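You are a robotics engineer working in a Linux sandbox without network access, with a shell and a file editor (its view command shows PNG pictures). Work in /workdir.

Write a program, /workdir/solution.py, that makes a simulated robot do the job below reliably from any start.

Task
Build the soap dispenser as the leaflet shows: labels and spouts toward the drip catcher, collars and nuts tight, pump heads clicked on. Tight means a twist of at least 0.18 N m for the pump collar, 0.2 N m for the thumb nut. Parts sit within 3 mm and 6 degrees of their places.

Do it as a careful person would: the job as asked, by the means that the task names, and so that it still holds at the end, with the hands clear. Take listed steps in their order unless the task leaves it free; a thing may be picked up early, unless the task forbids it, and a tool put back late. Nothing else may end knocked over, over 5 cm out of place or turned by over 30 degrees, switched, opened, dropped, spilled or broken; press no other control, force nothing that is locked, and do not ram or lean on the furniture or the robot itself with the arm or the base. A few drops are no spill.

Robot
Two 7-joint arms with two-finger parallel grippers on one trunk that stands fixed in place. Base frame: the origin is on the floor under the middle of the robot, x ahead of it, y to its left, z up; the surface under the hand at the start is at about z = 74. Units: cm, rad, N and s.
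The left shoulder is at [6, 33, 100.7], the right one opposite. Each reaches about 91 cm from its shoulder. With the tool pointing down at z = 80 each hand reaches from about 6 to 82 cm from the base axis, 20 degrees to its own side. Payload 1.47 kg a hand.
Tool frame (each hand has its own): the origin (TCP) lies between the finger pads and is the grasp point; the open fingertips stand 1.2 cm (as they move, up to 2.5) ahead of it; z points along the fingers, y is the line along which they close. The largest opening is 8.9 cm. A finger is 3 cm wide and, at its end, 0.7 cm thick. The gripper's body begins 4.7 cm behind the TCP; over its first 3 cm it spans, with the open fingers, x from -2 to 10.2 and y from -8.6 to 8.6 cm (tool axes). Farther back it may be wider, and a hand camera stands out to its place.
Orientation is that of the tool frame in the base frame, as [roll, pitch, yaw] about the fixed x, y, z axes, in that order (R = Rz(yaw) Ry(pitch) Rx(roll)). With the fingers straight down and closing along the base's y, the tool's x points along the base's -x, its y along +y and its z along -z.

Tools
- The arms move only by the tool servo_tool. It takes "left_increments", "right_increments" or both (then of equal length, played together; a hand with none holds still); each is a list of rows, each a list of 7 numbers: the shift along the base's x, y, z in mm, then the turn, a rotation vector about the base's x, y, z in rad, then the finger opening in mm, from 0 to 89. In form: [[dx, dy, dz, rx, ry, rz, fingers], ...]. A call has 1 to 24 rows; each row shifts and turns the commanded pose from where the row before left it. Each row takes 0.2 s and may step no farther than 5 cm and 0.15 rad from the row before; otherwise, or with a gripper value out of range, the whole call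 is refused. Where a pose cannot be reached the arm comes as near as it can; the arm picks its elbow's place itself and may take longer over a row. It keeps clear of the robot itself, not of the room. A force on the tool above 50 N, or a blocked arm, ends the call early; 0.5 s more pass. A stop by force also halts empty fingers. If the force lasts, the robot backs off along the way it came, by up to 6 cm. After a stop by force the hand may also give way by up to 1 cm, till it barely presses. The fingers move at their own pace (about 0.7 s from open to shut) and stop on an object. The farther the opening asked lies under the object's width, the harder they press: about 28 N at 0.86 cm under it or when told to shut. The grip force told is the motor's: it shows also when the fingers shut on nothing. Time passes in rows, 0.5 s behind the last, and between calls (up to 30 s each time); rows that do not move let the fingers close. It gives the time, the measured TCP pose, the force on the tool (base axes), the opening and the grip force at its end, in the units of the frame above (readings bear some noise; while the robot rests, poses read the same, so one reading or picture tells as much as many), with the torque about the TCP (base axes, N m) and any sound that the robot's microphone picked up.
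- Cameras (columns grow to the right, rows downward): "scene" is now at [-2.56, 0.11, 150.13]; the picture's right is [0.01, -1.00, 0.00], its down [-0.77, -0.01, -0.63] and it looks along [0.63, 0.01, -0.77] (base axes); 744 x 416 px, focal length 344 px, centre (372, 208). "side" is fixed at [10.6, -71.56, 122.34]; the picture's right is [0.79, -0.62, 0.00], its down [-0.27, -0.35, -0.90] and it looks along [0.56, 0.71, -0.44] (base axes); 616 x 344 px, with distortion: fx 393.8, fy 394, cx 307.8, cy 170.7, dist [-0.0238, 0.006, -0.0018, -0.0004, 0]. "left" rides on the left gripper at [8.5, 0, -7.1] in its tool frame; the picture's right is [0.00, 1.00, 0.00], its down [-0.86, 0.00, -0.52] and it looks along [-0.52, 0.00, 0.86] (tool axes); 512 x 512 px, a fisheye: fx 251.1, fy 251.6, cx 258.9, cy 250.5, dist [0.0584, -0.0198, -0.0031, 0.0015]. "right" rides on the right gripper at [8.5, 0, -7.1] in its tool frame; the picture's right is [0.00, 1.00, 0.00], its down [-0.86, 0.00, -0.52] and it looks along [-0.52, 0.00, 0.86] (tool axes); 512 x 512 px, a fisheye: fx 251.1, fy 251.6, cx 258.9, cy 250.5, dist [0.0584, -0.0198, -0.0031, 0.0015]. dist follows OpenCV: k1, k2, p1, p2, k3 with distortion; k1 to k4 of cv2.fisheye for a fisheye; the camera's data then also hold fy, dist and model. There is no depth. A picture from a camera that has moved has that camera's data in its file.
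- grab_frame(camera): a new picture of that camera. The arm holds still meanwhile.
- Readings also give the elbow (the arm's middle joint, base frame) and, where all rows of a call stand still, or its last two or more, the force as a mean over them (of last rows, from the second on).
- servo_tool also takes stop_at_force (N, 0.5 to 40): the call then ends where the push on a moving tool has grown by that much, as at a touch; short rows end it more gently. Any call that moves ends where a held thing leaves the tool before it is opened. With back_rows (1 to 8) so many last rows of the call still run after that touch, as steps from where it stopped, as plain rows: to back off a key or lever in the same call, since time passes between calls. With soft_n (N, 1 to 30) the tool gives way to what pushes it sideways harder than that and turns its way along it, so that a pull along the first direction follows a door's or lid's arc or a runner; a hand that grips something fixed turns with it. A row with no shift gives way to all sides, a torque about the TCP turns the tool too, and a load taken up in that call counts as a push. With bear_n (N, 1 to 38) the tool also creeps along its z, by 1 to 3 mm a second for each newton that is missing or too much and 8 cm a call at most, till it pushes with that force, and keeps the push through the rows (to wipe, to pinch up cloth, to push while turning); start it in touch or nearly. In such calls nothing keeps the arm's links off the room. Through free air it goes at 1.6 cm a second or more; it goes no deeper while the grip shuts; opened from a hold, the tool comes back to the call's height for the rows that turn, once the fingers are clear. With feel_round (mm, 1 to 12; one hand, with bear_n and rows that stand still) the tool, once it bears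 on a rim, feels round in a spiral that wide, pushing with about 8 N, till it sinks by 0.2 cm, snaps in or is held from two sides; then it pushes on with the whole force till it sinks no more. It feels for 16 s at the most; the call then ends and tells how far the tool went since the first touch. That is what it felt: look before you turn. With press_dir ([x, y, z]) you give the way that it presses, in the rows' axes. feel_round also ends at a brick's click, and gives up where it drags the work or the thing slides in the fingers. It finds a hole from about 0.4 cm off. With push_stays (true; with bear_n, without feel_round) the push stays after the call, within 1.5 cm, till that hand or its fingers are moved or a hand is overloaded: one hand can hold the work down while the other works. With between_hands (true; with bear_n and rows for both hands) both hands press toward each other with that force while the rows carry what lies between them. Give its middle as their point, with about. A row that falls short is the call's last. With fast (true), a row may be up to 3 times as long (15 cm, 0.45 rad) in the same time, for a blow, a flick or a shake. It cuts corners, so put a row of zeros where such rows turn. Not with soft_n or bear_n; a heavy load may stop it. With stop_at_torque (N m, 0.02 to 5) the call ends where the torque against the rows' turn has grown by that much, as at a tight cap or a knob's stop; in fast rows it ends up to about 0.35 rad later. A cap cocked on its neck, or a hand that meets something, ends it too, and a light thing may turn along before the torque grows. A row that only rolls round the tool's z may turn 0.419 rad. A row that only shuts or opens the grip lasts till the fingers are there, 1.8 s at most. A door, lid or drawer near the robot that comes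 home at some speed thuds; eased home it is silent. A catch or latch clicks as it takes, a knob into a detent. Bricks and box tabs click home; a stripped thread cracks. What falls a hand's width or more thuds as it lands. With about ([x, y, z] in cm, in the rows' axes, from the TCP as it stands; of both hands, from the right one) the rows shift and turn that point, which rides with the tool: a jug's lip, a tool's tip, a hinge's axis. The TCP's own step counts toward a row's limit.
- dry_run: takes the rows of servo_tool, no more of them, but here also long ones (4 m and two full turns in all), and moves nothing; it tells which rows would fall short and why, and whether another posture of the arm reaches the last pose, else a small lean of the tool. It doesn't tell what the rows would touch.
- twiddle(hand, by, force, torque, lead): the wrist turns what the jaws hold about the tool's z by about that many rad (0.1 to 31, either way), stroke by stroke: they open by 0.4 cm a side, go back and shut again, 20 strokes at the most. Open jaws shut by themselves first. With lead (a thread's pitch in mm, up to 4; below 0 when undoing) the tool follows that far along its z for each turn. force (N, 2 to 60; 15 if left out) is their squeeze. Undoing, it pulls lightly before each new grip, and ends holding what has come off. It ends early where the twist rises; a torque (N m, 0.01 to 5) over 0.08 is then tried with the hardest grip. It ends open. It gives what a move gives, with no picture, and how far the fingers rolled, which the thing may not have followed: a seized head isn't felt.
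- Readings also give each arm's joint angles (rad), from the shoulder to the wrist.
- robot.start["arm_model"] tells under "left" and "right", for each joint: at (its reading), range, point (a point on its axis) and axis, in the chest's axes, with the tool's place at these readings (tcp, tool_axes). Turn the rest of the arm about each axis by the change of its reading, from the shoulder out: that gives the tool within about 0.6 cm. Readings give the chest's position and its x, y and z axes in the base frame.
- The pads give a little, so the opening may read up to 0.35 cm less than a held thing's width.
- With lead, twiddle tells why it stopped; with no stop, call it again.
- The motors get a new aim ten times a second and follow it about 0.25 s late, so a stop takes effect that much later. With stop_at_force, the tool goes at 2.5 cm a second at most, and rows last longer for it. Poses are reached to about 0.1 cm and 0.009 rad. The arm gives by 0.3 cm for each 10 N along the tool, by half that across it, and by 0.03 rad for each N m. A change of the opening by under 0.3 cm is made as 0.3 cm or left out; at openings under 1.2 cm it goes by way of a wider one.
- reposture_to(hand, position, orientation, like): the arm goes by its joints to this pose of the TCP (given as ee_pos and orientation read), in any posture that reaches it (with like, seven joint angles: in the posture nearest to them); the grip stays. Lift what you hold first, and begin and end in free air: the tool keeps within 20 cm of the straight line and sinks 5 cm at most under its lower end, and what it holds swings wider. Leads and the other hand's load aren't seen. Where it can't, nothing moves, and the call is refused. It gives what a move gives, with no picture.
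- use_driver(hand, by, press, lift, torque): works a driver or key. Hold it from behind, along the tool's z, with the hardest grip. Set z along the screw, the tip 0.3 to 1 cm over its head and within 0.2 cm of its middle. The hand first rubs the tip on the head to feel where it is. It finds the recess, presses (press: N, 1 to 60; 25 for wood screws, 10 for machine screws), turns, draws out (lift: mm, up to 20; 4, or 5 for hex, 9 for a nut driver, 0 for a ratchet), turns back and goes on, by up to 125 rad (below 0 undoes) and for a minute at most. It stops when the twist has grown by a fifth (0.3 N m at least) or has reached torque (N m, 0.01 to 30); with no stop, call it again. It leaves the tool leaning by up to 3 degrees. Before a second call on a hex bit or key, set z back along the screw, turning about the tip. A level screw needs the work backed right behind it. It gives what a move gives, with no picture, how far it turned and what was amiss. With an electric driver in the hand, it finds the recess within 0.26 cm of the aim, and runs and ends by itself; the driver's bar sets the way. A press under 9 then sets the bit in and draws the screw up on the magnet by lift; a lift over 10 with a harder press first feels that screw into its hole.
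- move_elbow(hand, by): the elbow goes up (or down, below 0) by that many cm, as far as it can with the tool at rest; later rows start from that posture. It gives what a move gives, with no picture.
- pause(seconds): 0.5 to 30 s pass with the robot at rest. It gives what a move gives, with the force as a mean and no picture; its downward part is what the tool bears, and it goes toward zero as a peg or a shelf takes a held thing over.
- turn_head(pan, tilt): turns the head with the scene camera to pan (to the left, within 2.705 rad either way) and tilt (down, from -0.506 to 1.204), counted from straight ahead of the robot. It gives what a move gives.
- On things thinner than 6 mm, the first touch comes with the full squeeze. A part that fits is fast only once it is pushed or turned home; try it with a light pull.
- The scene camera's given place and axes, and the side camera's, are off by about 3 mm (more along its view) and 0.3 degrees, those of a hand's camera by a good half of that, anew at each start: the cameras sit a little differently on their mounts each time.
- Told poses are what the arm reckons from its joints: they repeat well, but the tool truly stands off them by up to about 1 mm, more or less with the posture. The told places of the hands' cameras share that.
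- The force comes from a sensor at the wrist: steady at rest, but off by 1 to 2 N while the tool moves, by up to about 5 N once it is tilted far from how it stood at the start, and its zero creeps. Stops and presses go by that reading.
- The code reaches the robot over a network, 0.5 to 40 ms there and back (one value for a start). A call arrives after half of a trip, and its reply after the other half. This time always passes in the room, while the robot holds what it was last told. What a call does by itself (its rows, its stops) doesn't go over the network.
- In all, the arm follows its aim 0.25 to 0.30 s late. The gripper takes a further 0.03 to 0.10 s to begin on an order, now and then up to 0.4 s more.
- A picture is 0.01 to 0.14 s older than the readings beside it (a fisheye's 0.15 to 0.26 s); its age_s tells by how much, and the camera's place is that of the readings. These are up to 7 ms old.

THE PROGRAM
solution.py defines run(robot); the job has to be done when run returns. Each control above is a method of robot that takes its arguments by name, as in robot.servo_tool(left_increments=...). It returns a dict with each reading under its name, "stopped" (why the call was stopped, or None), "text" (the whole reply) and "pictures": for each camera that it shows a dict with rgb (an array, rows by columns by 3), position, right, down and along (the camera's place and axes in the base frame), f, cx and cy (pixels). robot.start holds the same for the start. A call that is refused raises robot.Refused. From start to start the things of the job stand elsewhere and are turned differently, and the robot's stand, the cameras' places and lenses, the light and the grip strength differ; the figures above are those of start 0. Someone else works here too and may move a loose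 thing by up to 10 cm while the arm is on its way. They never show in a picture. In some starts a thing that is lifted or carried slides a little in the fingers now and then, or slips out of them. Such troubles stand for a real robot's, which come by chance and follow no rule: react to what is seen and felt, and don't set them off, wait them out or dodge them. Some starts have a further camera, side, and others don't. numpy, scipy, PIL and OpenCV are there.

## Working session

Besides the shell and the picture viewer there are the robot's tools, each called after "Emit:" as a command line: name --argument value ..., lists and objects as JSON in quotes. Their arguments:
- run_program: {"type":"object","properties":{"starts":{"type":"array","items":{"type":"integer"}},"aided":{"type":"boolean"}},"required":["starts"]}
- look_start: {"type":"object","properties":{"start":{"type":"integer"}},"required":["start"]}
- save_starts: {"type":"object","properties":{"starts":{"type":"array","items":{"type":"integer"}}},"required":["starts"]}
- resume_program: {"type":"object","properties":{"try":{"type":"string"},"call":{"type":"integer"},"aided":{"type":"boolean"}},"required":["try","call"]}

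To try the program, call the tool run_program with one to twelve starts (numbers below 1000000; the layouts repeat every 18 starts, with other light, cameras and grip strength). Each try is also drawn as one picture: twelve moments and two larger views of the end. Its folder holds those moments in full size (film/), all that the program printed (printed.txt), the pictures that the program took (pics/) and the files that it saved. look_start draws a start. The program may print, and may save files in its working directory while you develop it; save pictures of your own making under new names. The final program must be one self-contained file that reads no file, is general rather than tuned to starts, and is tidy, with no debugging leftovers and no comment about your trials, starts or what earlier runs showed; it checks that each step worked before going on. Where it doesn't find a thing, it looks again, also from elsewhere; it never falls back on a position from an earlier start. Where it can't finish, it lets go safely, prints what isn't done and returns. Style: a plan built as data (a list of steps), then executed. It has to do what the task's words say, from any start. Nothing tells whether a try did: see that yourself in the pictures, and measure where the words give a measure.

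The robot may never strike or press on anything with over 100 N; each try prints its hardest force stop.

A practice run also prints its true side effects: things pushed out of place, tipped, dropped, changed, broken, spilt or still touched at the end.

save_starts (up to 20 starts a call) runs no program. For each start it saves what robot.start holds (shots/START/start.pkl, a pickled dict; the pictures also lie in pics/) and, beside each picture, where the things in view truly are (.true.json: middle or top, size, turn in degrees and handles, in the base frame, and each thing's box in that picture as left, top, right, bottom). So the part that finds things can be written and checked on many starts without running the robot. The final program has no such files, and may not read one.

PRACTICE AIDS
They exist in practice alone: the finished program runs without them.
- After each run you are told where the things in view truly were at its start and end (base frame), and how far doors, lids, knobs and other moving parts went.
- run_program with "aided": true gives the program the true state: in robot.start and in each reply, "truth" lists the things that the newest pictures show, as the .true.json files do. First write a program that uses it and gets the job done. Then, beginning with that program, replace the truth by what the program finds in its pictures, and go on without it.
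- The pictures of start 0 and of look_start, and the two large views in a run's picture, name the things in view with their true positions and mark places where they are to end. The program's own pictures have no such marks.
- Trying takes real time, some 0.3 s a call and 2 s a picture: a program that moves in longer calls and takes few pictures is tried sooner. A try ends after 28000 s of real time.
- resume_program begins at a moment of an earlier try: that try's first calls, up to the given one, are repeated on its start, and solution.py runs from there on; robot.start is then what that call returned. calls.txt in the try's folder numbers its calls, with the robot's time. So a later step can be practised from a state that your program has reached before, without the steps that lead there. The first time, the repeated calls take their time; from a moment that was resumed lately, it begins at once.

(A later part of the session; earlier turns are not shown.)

```bash
cd /workdir; cat src/h_*.py src/i_*.py
```

```text
# ---------------------------------------------------------------- planning

@dataclass(frozen=True, eq=False)
class Leg:
    """One pick and place: the hand, its pose in the part's frame, and where the part goes."""
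    cost: float
    hand: str
    grasp: np.ndarray
    goal: np.ndarray
    last: bool


def crowding(tool, rise, opening, things):
    """How tight it is for the hand at this pose and on the way up from it; infinite if it would touch."""
    skin = apply(tool, hand_skin(opening))
    room = gaps(np.vstack([skin + z * UP for z in np.linspace(0, rise, 4)]), things)
    return np.inf if room.min() < 0.05 else (np.maximum(1.2 - room[1:], 0) ** 2).sum()


class Planner:
    """Chooses how to move one thing among the others."""

    def __init__(self, thing, others, avoid=None):
        self.thing, self.others, self.avoid, self.handling = thing, others, avoid, HANDLING[thing.kind]
        self.grasps, self.dislike, slanted = self.handling.grasps
        self.unfit = np.where(slanted, np.inf, 0)
        self.pick = self.strains(thing.pose[None], HOVER) + self.dislike
        self.pick_room = cache(lambda grasp: self.room(thing.pose, grasp, HOVER))

    def strains(self, poses, rise):
        """By hand, pose and grasp."""
        tools = poses[:, None] @ self.grasps
        return np.array([np.maximum(strain(hand, tools), strain(hand, shifted(tools, rise * UP)))
                         for hand in HANDS])

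    def room(self, pose, grasp, rise):
        return crowding(pose @ self.grasps[grasp], rise, self.handling.opening, self.others)

    def cheapest(self, costs, poses, rise, last):
        best, tried = None, 0
        for index in np.argsort(costs, axis=None):
            hand, pose, grasp = np.unravel_index(index, costs.shape)
            cost = costs[hand, pose, grasp]
            if cost >= (best.cost if best else np.inf) or tried > (60 if best else 600):
                break
            cost += self.pick_room(grasp)
            if cost < (best.cost if best else np.inf):
                cost, tried = cost + self.room(poses[pose], grasp, rise), tried + 1
                if cost < (best.cost if best else np.inf):
                    best = Leg(cost, HANDS[hand], self.grasps[grasp], poses[pose], last)
        return best

    def direct(self, goals):
        swing = np.array([0.05 * wrap(yaw_of(goal) - yaw_of(self.thing.pose)) ** 2 for goal in goals])
        rise = self.handling.entry
        costs = self.pick + self.strains(goals, rise) + swing[:, None] + self.unfit
        return self.cheapest(costs, goals, rise, True)

    def free_spots(self):
        """Poses on the open table where the thing could be set down, and what each costs."""
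        kind, poses, costs = self.thing.kind, [], []
        outline = kind.shape.skin[kind.shape.skin[:, 2] == 0][::2]
        for x, y, _ in grid((35, 62, -42, 55), 5, 0).reshape(-1, 3):
            for yaw in np.arange(0, math.pi if kind.period == math.pi else 2 * math.pi, math.pi / 6):
                pose = upright(x, y, TABLE, yaw)
                points = apply(pose, outline)
                room = np.array([min(solid.gap(apply(inverse(other.pose), points)).min()
                                     for solid in other.kind.shape.solids[:2])
                                 - (9 if other is self.avoid else 4 if other.kind.shape.height > 4 else 0)
                                 for other in self.others if apart(other.pose, pose) < 12 + other.radius + self.thing.radius]
                                + [points[:, 0].min() - 24])
                if room.min() > 1.5:
                    poses.append(pose)
                    costs.append((np.maximum(5 - room, 0) ** 2).sum() / 10 + 0.02 * apart(pose, self.thing.pose))
        return np.array(poses).reshape(-1, 4, 4), np.array(costs)

    def aside(self, goals=None):
        """A leg to a free spot; with goals, to one from which a second leg reaches them."""
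        poses, costs = self.free_spots()
        if self.thing.kind is TUBE or not len(poses):
            return None
        rest = self.strains(poses, HOVER)
        if goals is not None:
            put = self.strains(goals, self.handling.entry) + self.dislike + self.unfit
            onward = np.full(put.shape, np.inf)
            for index in np.argsort(put, axis=None)[:min(200, np.isfinite(put).sum())]:
                at = np.unravel_index(index, put.shape)
                onward[at] = put[at] + self.room(goals[at[1]], at[2], self.handling.entry)
            costs = costs + (rest + onward.min(1, keepdims=True)).min((0, 2))
        return self.cheapest(self.pick + rest + costs[:, None] + 2, poses, HOVER, False)

    def toward(self, goal):
        """The next leg that brings the thing toward its goal, or None."""
        goals = np.array([goal @ upright(0, 0, 0, rad(angle)) for angle in self.handling.turns])
        legs = [self.direct(goals)]
        if not legs[0] or legs[0].cost > 6:
            legs.append(self.aside(goals))
        return min(filter(None, legs), key=lambda leg: leg.cost, default=None)


def way_between(hand, start, end):
    """Tool poses about 1.5 cm apart from one tool state to another, all within reach."""
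    count = math.ceil(max(np.linalg.norm(end[:3] - start[:3]) / 1.5, np.linalg.norm(end[3:] - start[3:]) / 0.1, 1))
    return [in_reach(hand, tool_pose(state)) for state in np.linspace(start, end, count + 1)[1:]]


def route(hand, start, end, skin, things):
    """The lowest way up, across and down between two tool states that keeps the skin clear, or None.

    Gives the states at its corners. Near its ends it may pass as close to things as the ends do.
    """
    def room(pose):
        return gaps(apply(pose, skin), things)

    ends = [(pose, room(pose)) for pose in map(tool_pose, (start, end))]

    def clear(pose, margin):
        need = np.minimum(*(there + margin / 8 * apart(pose, at) for at, there in ends))
        return (room(pose) > np.minimum(need, margin) - 0.25).all()

    lowest = max(start[2], end[2])
    for margin, height, back in product((1.6, 0.7), np.arange(lowest, max(lowest, 109) + 0.1, 2.0), (0, 10)):
        tops = [np.r_[state[0] - back * (state[0] > 50), state[1], height, state[3:]] for state in (start, end)]
        states = [start, *tops, end]
        if all(room(tool_pose(top)).min() > 0.1 for top in tops) and all(
                clear(pose, margin) for a, b in zip(states, states[1:]) for pose in way_between(hand, a, b)):
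            return states[1:]
    return None


# ---------------------------------------------------------------- moving the arms

class Setback(Exception):
    """Something didn't go as meant; the step may be tried again."""


class Dropped(Setback):
    pass


class FellShort(Setback):
    pass


class Arm:
    def __init__(self, robot, hand, readings):
        self.robot, self.hand, self.readings = robot, hand, readings
        self.mount = np.eye(4)
        self.aim, self.opening = self.pose, min(self.width, WIDE_OPEN)

    @property
    def pose(self):
        rotation = Rotation.from_euler("xyz", self.readings[f"{self.hand}_orientation"]).as_matrix()
        return frame(self.readings[f"{self.hand}_ee_pos"], rotation)

    @property
    def width(self):
        return self.readings[f"{self.hand}_grip_width"]

    @property
    def state(self):
        roll = SIDE[self.hand] * self.readings[f"{self.hand}_joint angles"][6]
        return tool_state(self.aim, outward(self.hand, self.aim[:3, 3]) + roll)

    def note(self, reply):
        self.readings.update({key: value for key, value in reply.items() if key != "pictures"})
        return reply

    def play(self, poses, **options):
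        """Play one row for each pose. Tells whether a touch that was asked for ended them."""
        self.heard = ""
        while poses:
            batch, poses = poses[:24], poses[24:]
            rows = [[*map(float, 10 * (new[:3, 3] - old[:3, 3])), *map(float, turn_between(new, old)),
                     10.0 * self.opening] for old, new in zip([self.aim, *batch], batch)]
            reply = self.note(self.robot.servo_tool(**{f"{self.hand}_increments": rows}, **options))
            self.heard += str(reply.get("heard", ""))
            short = "out of reach" in reply["text"]
            self.aim = self.pose if reply["stopped"] or short or "bear_n" in options else batch[-1]
            why = reply["stopped"] or ""
            if "left the tool" in why:
                raise Dropped("it slipped out of the fingers")
            if "as much as was asked" in why or ("feel_round" in options and "its limit" not in why):
                return True
            if why:
                raise Setback(why)
            if short:
                raise FellShort("the arm fell short")
        return False

    def follow(self, states, pace=3.5):
        """Go straight from each tool state to the next, easing in and out, and come to rest."""
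        poses, state = [], self.state
        for end in states:
            span = max(np.linalg.norm(end[:3] - state[:3]) / pace, np.abs(end[3:] - state[3:]).sum() / 0.13)
            if span > 1e-3:
                steps = np.ones(math.ceil(span) + 1)
                steps[[0, -1]] = 0.5
                poses += [in_reach(self.hand, tool_pose(state + share * (end - state)))
                          for share in np.cumsum(steps) / steps.sum()]
                poses.append(poses[-1])
            state = end
        poses += 2 * (poses[-1:] or [self.aim])
        self.play(subdivided(self.aim, poses))
        off = np.linalg.norm(self.pose[:3, 3] - self.aim[:3, 3])
        self.aim = blend(self.aim, self.pose, np.interp(off, (0.08, 0.2), (0.35, 1)))

    def glide(self, *poses, pace=2.5):
        self.follow([tool_state(pose, self.state[3]) for pose in poses], pace)

    def rise(self, height, pace=2.5):
        self.glide(shifted(self.aim, height * UP), pace=pace)

    def lower(self, goal, force, beyond=0.0):
        """Go gently to the goal and so far beyond, unless touching. Gives how far over the goal it ended."""
        way = max(self.aim[2, 3] - goal[2, 3], 0.1)
        left = np.r_[np.arange(way - 0.5, 1.0, -0.5), np.arange(min(way, 1.0), -beyond, -0.15), -beyond]
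        self.play([shifted(blend(goal, self.aim, max(z, 0) / way), min(z, 0) * UP) for z in left],
                  stop_at_force=force)
        return self.pose[2, 3] - goal[2, 3]

    def pull(self, height, force):
        """Go gently up; tells whether something held the hand back."""
        return self.play([shifted(self.aim, z * UP) for z in np.linspace(0, height, math.ceil(height / 0.4) + 1)[1:]],
                         stop_at_force=force)

    def press(self, force, rows=6, **options):
        self.play([self.aim] * rows, bear_n=force, press_dir=[0, 0, -1], **options)

    def grip(self, opening):
        self.opening = opening
        self.play([self.aim] * 3)

    def twiddle(self, **options):
        """Gives how far the fingers rolled and why they stopped."""
        reply = self.note(self.robot.twiddle(hand=self.hand, **options))
        self.aim, self.opening = self.pose, self.width
        return float(reply.get("fingers rolled", 0)), reply["stopped"] or ""

    def look(self):
        picture = self.robot.grab_frame(camera=self.hand)["pictures"][self.hand]
        return View(picture, self.pose, self.width).remount(self.mount)


def blend(first, second, share):
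    return moved(first, share * np.r_[second[:3, 3] - first[:3, 3], turn_between(second, first)])


def subdivided(start, poses):
    """The poses, with more between them wherever a step is too long for one row."""
    out = []
    for old, new in zip([start, *poses], poses):
        count = math.ceil(max(np.linalg.norm(new[:3, 3] - old[:3, 3]) / 4.8,
                              np.linalg.norm(turn_between(new, old)) / 0.145, 1))
        out += [blend(old, new, k / count) for k in range(1, count)] + [new]
    return out
```

```bash
cd /workdir; head -c 29000 src/j_*.py
```

```text
# ---------------------------------------------------------------- doing the work

@dataclass(frozen=True)
class Place:
    """Where a part's foot first comes to rest, in the frame of the dispenser's base."""
    name: str
    kind: Kind
    x: float
    y: float
    z: float
    on: "Place" = None         # the part it goes onto, if not the base
    sink: float = 0.0          # how much lower it sits once screwed or clicked home
    lead: float = 0.0          # its thread's pitch
    torque: float = 0.0
    push: float = 0.0


@dataclass
class Hold:
    """A thing in a hand: its pose in the tool frame, and how the hand's camera first saw it there."""
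    arm: Arm
    thing: Thing
    pose: np.ndarray
    sight: np.ndarray
    origin: np.ndarray
    clear: float               # the height of the tool at which the thing is free to move sideways


STOCK = (("shampoo", SHAMPOO, 1), ("conditioner", CONDITIONER, 1), ("body wash", BODY_WASH, 1),
         ("lock bar", BAR, 1), ("drip catcher", CATCHER, 1), ("pump tube", TUBE, 3),
         ("thumb nut", NUT, 2), ("pump head", HEAD, 3), ("pump collar", COLLAR, 3))
STATIONS = (("left", 68, 34), ("left", 44, 12), ("right", 60, -30), ("right", 68, -2))
MORE_STATIONS = (("right", 42, -10), ("right", 45, -45), ("right", 75, -35),
                 ("left", 76, 12), ("left", 76, 48), ("left", 46, 46))
ATTEMPTS = 8


def gauge(kind, view, guess):
    """The pose in the tool frame at which the hand's camera sees the thing it holds."""
    pose, tool = view.tool @ guess, view.tool
    across = tool[:3, 1]
    axes = [across, np.cross(across, pose[:3, 2]), pose[:3, 2]][:3 if kind.period else 2]
    twists = np.array([*(np.r_[axis, 0, 0, 0] for axis in tool[:3, :3].T),
                       *(np.r_[np.cross(axis, pose[:3, 3] - tool[:3, 3]), axis] for axis in axes)])
    spread = (0.4, 0.05, 0.4, 0.1, 0.03, 0.08)[:len(twists)]
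    return inverse(tool) @ fit(kind.shape, pose, [view], twists, spread, (10, 6, 4, 2.5, 2))


class Builder:
    def __init__(self, robot):
        self.robot, self.world = robot, World()
        readings = {key: value for key, value in robot.start.items() if key != "pictures"}
        self.arms = {hand: Arm(robot, hand, readings) for hand in HANDS}
        self.active = self.hold = self.base = None
        self.built = {}

    # ---- getting about

    def travel(self, arm, goal):
        skin, things = hand_skin(round(max(arm.opening, arm.width), 1)), self.world.things
        if self.hold:
            skin = np.vstack([skin, apply(self.hold.pose, self.hold.thing.kind.shape.skin)])
            things = self.world.others(self.hold.thing)
        states = route(arm.hand, arm.state, tool_state(goal, easy_heading(arm.hand, goal[:3, 3])), skin, things)
        if states is None:
            raise Setback("no clear way there")
        arm.follow(states, 3.0 if self.hold else 4.0)

    def park(self, arm):
        arm.opening = WIDE_OPEN if arm.aim[2, 3] > 95 else arm.opening
        self.travel(arm, tool_pose((42, 46 * SIDE[arm.hand], 106, 0, rad(15), 0)))

    def use(self, hand):
        if self.active not in (None, self.arms[hand]):
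            self.park(self.active)
        self.active = self.arms[hand]
        return self.active

    def nearer_hand(self, point):
        return min(HANDS, key=lambda hand: np.linalg.norm(point[:2] - SHOULDER[hand][:2])
                   - (8 if self.arms[hand] is self.active else 0))

    # ---- looking

    def peek(self, eye, hand=None, swing=0.0):
        """A picture from as near to this point as the hand gets with room to spare."""
        arm = self.use(hand or self.nearer_hand(eye))
        reach = np.linalg.norm(eye[:2] - SHOULDER[arm.hand][:2])
        lean = 0.0 if swing else np.interp(reach, (35, 60, 80), np.radians((12, 26, 32)))
        pose = tool_pose((0, 0, 0, outward(arm.hand, eye) + swing, lean, 0))
        pose = in_reach(arm.hand, shifted(pose, eye - pose[:3, :3] @ CAMERA))
        while gaps(apply(pose, hand_skin(WIDE_OPEN)), self.world.things).min() < 2:
            pose = in_reach(arm.hand, shifted(pose, (-1, 0, 1)))
        with suppress(FellShort):
            self.travel(arm, pose)
        if arm.opening < WIDE_OPEN:
            arm.grip(WIDE_OPEN)
        return arm.look()

    def look_round(self, stations):
        return [(hand, self.peek(np.array([x, y, 114.0]), hand)) for hand, x, y in stations]

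    def survey(self):
        """Find the base, true up the hands' cameras on it, and find all the parts."""
        for arm in self.arms.values():
            self.park(arm)
        self.robot.turn_head(pan=0.05, tilt=0.88)
        scene = View(self.robot.grab_frame(camera="scene")["pictures"]["scene"])
        seen = [(hand, arm.look()) for hand, arm in self.arms.items()] + self.look_round(STATIONS)
        world, stations = self.world, list(MORE_STATIONS)

        def discover(name, kind, count, area=BENCH, yaws=None):
            while not world.discover(name, kind, count, [scene, *(view for _, view in seen)], area, yaws):
                if not stations:
                    return False
                seen.extend(self.look_round([stations.pop(0) for _ in range(3)]))
            return True

        facing_robot = np.radians(np.arange(-45, 45.1, 1.5))
        if not discover("base", BASE, 1, yaws=facing_robot):
            raise Setback("the base isn't to be seen")
        self.base = world.of(BASE)[0]
        discover("leaflet", LEAFLET, 1, around(shifted(self.base.pose, (22, 0, 0)), 22), facing_robot)
        close = [(hand, self.peek(apply(self.base.pose, (-3.5, 0, height)) + out * heading(
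                     outward(hand, self.base.pose[:3, 3]) + swing), hand, swing))
                 for hand in ("right", "left")
                 for swing, out, height in ((0, 0, 30), (rad(-75), 0, 26), (rad(75), 0, 26))]
        self.base.pose, mounts = calibrate(self.base.pose, close)
        seen += close
        for hand, view in seen:
            self.arms[hand].mount = mounts[hand]
            view.remount(mounts[hand])
        discover("tray", TRAY, 1)
        for name, kind, count in STOCK:
            if kind in (NUT, HEAD, COLLAR) and world.of(TRAY):
                world.discover(name, kind, count, [view for _, view in seen], around(world.of(TRAY)[0].pose, 15))
            if not discover(name, kind, count):
                raise Setback(f"a {name} isn't to be seen")
        first, last = max(((a.pose, b.pose) for a in world.of(TUBE) for b in world.of(TUBE)), key=lambda p: apart(*p))
        middle, row = (first + last)[:3, 3] / 2, (first - last)[:3, 3]
        world.things.append(Thing("rack", RACK, upright(*middle[:2], TABLE, bearing(row) + math.pi / 2), False))
        for kind in BOTTLES:
            world.read_label(world.of(kind)[0], [scene, *(view for _, view in seen)])

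    def seek(self, thing):
        """Look for a thing that isn't where it was: over that place, round about it, then everywhere."""
        views, spot = [], thing.pose[:3, 3]
        for dx, dy in ((-2, 0), (-6, 13), (-6, -13)):
            views.append(self.peek(np.array([spot[0] + dx, spot[1] + dy, TABLE + 33])))
            if self.world.refind(thing, views, around(thing.pose, 17)):
                return
        views += [view for _, view in self.look_round(STATIONS + MORE_STATIONS)]
        if not self.world.refind(thing, views, BENCH):
            raise Setback(f"the {thing.name} isn't to be seen")

    def find_label(self, thing):
        """Look at a bottle from the front and from both sides till it is plain where its label is."""
        spot, views = thing.pose[:3, 3], []
        hand = self.nearer_hand(spot)
        for way in np.radians((180, 95, -95, 135, -135, 65, -65)):
            views.append(self.peek(spot + 17 * heading(outward(hand, spot) + way) + 26 * UP, hand))
            if not self.world.pin(thing, views[-1]) and len(views) == 1:
                break
            if self.world.read_label(thing, views):
                return
        thing.sure = False
        raise Setback(f"the label of the {thing.name} isn't to be seen")

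    def confirm(self, thing, view):
        """Make sure that a thing stands where it was put, looking twice more if need be."""
        for dx, dy in ((-6, 0), (-3, 7), (None, None)):
            mark, _, pose = examine(thing.kind, thing.pose, self.world.screened(view, thing.kind, thing.pose, thing))
            if mark > 0.4 and apart(pose, thing.pose) < 0.8:
                return pose
            if dx is not None:
                view = self.peek(thing.pose[:3, 3] + (dx, dy, thing.kind.shape.height + 17))
        thing.sure = False
        raise Setback(f"the {thing.name} didn't stay where it was put")

    # ---- picking up and setting down

    def grasp(self, thing, leg):
        arm, handling, planned = self.use(leg.hand), HANDLING[thing.kind], thing.pose
        arm.opening = handling.opening
        self.travel(arm, shifted(planned @ leg.grasp, HOVER * UP))
        view = arm.look()
        thing.sure = self.world.pin(thing, view)
        self.world.watch(view, thing)
        tool = thing.pose @ leg.grasp
        if not thing.sure or apart(thing.pose, planned) > 1 or np.isinf(
                crowding(tool, HOVER, handling.opening, self.world.others(thing))):
            raise Setback("things have moved")
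        arm.glide(shifted(tool, (HOVER - 1) * UP))
        thing.sure, expected = False, thing.pose
        if arm.lower(tool, 6) > 0.35:
            raise Setback("the fingers met something on the way down")
        if not self.world.pin(thing, arm.look()) or apart(thing.pose, expected) > 0.5:
            thing.sure = False
            raise Setback("it has been moved")
        thing.sure = False
        arm.grip(0)
        if abs(arm.width - handling.width) > 0.2:
            raise Setback("the fingers didn't shut on it")
        view = arm.look()
        if not self.world.pin(thing, view) or apart(thing.pose, expected) > 0.8:
            thing.sure = False
            raise Setback("it doesn't sit right in the fingers")
        pose = inverse(arm.pose) @ thing.pose
        self.hold = Hold(arm, thing, pose, gauge(thing.kind, view, pose), thing.pose, tool[2, 3] + HOVER)

    def pick(self, thing, leg):
        self.grasp(thing, leg)
        self.hold.arm.rise(HOVER, pace=1.5)

    def follow_slide(self, view):
        """Take note if the held thing has slid in the fingers since the last look."""
        hold, shape = self.hold, self.hold.thing.kind.shape
        sight = gauge(hold.thing.kind, view, hold.sight)
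        edges = shape.edges(apply(inverse(view.tool @ sight), view.eye))[:, :3]
        shift = view.project(apply(view.tool @ sight, edges)) - view.project(apply(view.tool @ hold.sight, edges))
        if np.sqrt((shift ** 2).sum(1).mean()) > 1.5:
            hold.pose, hold.sight = sight @ inverse(hold.sight) @ hold.pose, sight
        hold.thing.pose = view.tool @ hold.pose

    def stand_off(self, entry):
        """A pose near the entry from which the camera sees the seat past the held thing."""
        hold, handling = self.hold, HANDLING[self.hold.thing.kind]
        skin = np.vstack([hand_skin(handling.width), apply(hold.pose, hold.thing.kind.shape.skin)])
        back = -handling.standoff * heading(tool_state(entry, 0)[3])
        for shift in (back, back + 2 * UP, back / 2, back + 5 * UP):
            pose = shifted(entry, shift)
            if (np.isfinite(strain(hold.arm.hand, pose))
                    and gaps(apply(pose, skin), self.world.others(hold.thing)).min() > 1):
                return pose
        return entry

    def set_down(self, goal, height, bed=None):
        """Bring the held thing down from this height onto its goal, which lies on the bed if one is given."""
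        hold, arm, handling = self.hold, self.hold.arm, HANDLING[self.hold.thing.kind]
        for _ in range(3):
            self.travel(arm, self.stand_off(shifted(goal @ inverse(hold.pose), height * UP)))
            view, seat = arm.look(), goal
            self.follow_slide(view)
            if bed:
                seen = self.world.screened(view, bed.kind, bed.pose, bed)
                spread = (0.15, 0.15, 0.004)[:len(bed.kind.twists)]
                seat = fit(bed.kind.shape, bed.pose, [seen], bed.kind.twists, spread) @ inverse(bed.pose) @ goal
            tool = seat @ inverse(hold.pose)
            self.travel(arm, shifted(tool, height * UP))
            hold.clear = tool[2, 3] + height
            over = arm.lower(tool, 5, 0.9)
            if over > handling.slack and bed:
                arm.press(8, 3, feel_round=3)
                over = arm.lower(shifted(arm.pose, (tool[2, 3] - arm.pose[2, 3]) * UP), 4, 0.3)
            if -0.6 < over <= handling.slack:
                return
            arm.rise(height - over)
        raise Setback(f"the {hold.thing.name} doesn't go down to its seat")

    def let_go(self, pose):
        """Open the hand, lift it clear and see that the thing stays at the pose."""
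        arm, thing = self.hold.arm, self.hold.thing
        self.hold, thing.pose = None, pose
        arm.grip(HANDLING[thing.kind].opening)
        self.back_off(arm)
        thing.pose = self.confirm(thing, arm.look())

    def back_off(self, arm):
        arm.glide(shifted(arm.aim, 2 * UP), leaned_out(arm.hand, shifted(arm.aim, HOVER * UP)), pace=2)

    def move_aside(self, thing, leg):
        self.pick(thing, leg)
        self.set_down(leg.goal, 4)
        self.let_go(leg.goal)

    def recover(self, setback):
        """Leave the hand empty and clear, ready for another go."""
        hold, arm = self.hold, self.active
        if hold and isinstance(setback, Dropped):
            self.hold, hold.thing.sure = None, False
            hold.thing.pose = upright(*(arm.pose @ hold.pose)[:2, 3], TABLE)
        elif hold and not arm.pull(max(0.5, hold.clear - arm.pose[2, 3]), 8):
            self.set_down(hold.origin, HOVER)
            self.let_go(hold.origin)
            return
        elif hold:
            self.hold, hold.thing.sure = None, False
        if arm and arm.opening == 0:
            arm.grip(arm.width + 1.5)
        if arm and gaps(apply(arm.aim, hand_skin(round(arm.opening, 1))), self.world.things).min() < 2:
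            self.back_off(arm)

    def persist(self, action):
        """Repeat the action till it says that it is done, recovering from each setback."""
        setback = None
        for _ in range(ATTEMPTS):
            try:
                if setback:
                    self.recover(setback)
                setback = None
                if action():
                    return
            except Setback as error:
                print(f"  again: {error}")
                setback = error
        raise setback or Setback("too many attempts")

    # ---- the steps

    def goal(self, place):
        return self.base.pose @ upright(place.x, place.y, place.z)

    def loose_parts(self, kind):
        for thing in self.world.things:
            if thing.loose and not thing.sure:
                self.seek(thing)
        parts = [thing for thing in self.world.of(kind) if thing.loose]
        for thing in parts:
            if kind in BOTTLES and not thing.faced:
                self.find_label(thing)
        return parts

    def make_room(self, thing, goal):
        """Set aside the nearest loose thing, if the loose things are what keeps the hands off this one."""
        others = self.world.others(thing)
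        near = [other for other in others
                if other.loose and apart(other.pose, thing.pose) < thing.radius + other.radius + 10]
        if Planner(thing, [other for other in others if other not in near]).toward(goal):
            for other in sorted(near, key=lambda other: apart(other.pose, thing.pose)):
                leg = Planner(other, self.world.others(other), avoid=thing).aside()
                if leg:
                    return self.move_aside(other, leg)
        raise Setback(f"no hand gets at the {thing.name}")

    def keep_in_reach(self, place, earlier):
        """Set a part aside now if the earlier places, once filled, would shut it in."""
        thing, goal = self.loose_parts(place.kind)[0], self.goal(place)
        then = [other for other in self.world.others(thing) if other.kind not in {p.kind for p in earlier}]
        if Planner(thing, then + [Thing(p.name, p.kind, self.goal(p)) for p in earlier]).toward(goal):
            return True
        leg = Planner(thing, self.world.others(thing)).aside()
        if leg:
            self.move_aside(thing, leg)
        else:
            self.make_room(thing, goal)
        return False

    def put(self, place):
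        """Move a part one leg toward its place; tells whether it is there."""
        goal, parts = self.goal(place), self.loose_parts(place.kind)
        legs = [(leg, thing) for thing in parts if (leg := Planner(thing, self.world.others(thing)).toward(goal))]
        if not legs:
            self.make_room(parts[0], goal)
            return False
        leg, thing = min(legs, key=lambda option: option[0].cost)
        if not leg.last:
            self.move_aside(thing, leg)
            return False
        self.pick(thing, leg)
        self.set_down(leg.goal, HANDLING[thing.kind].entry, self.built.get(place.on, self.base))
        if place.push:
            self.click_on(place)
        rest = shifted(leg.goal, -place.sink * UP) if place.push else leg.goal
        self.let_go(rest)
        if thing.kind in BOTTLES:
            thing.faced = False
            self.find_label(thing)
            if abs(wrap(yaw_of(thing.pose) - yaw_of(goal))) > rad(45):
                raise Setback(f"the label of the {thing.name} faces the wrong way")
        thing.pose = upright(*rest[:3, 3], yaw_of(thing.pose))
        thing.loose, self.built[place] = False, thing
        return True

    def aim_spout(self, place):
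        """Turn a clicked-on head till its spout points at the drip catcher."""
        thing, goal = self.built[place], shifted(self.goal(place), -place.sink * UP)
        if abs(wrap(yaw_of(thing.pose) - yaw_of(goal))) < rad(3):
            return True
        leg = Planner(thing, self.world.others(thing)).direct(goal[None])
        if not leg:
            raise Setback(f"no hand gets at the {place.name}")
        self.grasp(thing, leg)
        self.hold.arm.glide(upright(*thing.pose[:3, 3], yaw_of(goal)) @ inverse(self.hold.pose), pace=0.5)
        self.let_go(goal)
        return False

    def click_on(self, place):
        arm, home = self.hold.arm, self.goal(place)[2, 3] - place.sink
        for force in (place.push, place.push + 6):
            arm.press(force)
            if "snap" in arm.heard or "click" in arm.heard or (arm.pose @ self.hold.pose)[2, 3] < home + 0.1:
                return
        raise Setback(f"the {place.name} doesn't click on")

    def tighten(self, place):
        """Screw down a part that rests on its thread, till the twist asked for."""
        thing, handling = self.built[place], HANDLING[place.kind]
        tips = thing.pose[:3, 3] + handling.tips * UP + 0.1 * UP

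        def over(hand, yaw, depth):
            pose = leaned_out(hand, tool_pose((*tips + fingertip(handling.width) * UP - depth * UP, yaw, 0, 0)))
            return shifted(pose, np.r_[tips[:2] - apply(pose, (0, 0, fingertip(handling.width) - 0.6))[:2], 0])

        hand = min(HANDS, key=lambda hand: over(hand, 0, 0)[2, 2] - 1e-5 * (self.arms[hand] is self.active))
        arm, yaw = self.use(hand), outward(hand, tips)
        arm.opening = handling.opening
        self.travel(arm, over(hand, yaw, -HOVER))
        tips[:2] = self.confirm(thing, arm.look())[:2, 3]
        arm.opening = handling.opening
        self.travel(arm, over(hand, yaw, -4))
        if arm.lower(over(hand, yaw, 0), 6) > 0.35:
            raise Setback("the fingers met something on the way down")
        needed, rolled = 2 * math.pi * place.sink / place.lead, 0.0
        spell = 4.2 if arm.aim[2, 2] > -math.cos(rad(1.2)) else 15
        while rolled < 2 * needed:
            more, why = arm.twiddle(by=spell, lead=10 * place.lead, torque=place.torque)
            rolled += more
            if why:
                break
            arm.glide(over(hand, arm.state[3], place.sink * min(1.0, rolled / needed)), pace=0.5)
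        self.back_off(arm)
        if "torque" not in why:
            raise Setback(f"the {place.name} doesn't come tight: {why or 'it turns freely'}")
        thing.pose = shifted(self.goal(place), -place.sink * UP)
        self.confirm(thing, arm.look())
        return True

    def stand_clear(self):
        """Put down what is held, as well as can be, and take both hands away."""
        for action in (lambda: self.recover(Setback()), lambda: self.active and self.park(self.active)):
            try:
                action()
            except (Setback, self.robot.Refused) as error:
                print(f"  while clearing: {error}")
                if self.hold:
                    arm, self.hold = self.hold.arm, None
                    arm.lower(shifted(arm.aim, (TABLE + 2 - arm.aim[2, 3]) * UP), 4)
                    arm.grip(arm.width + 1.5)
                    self.back_off(arm)
```

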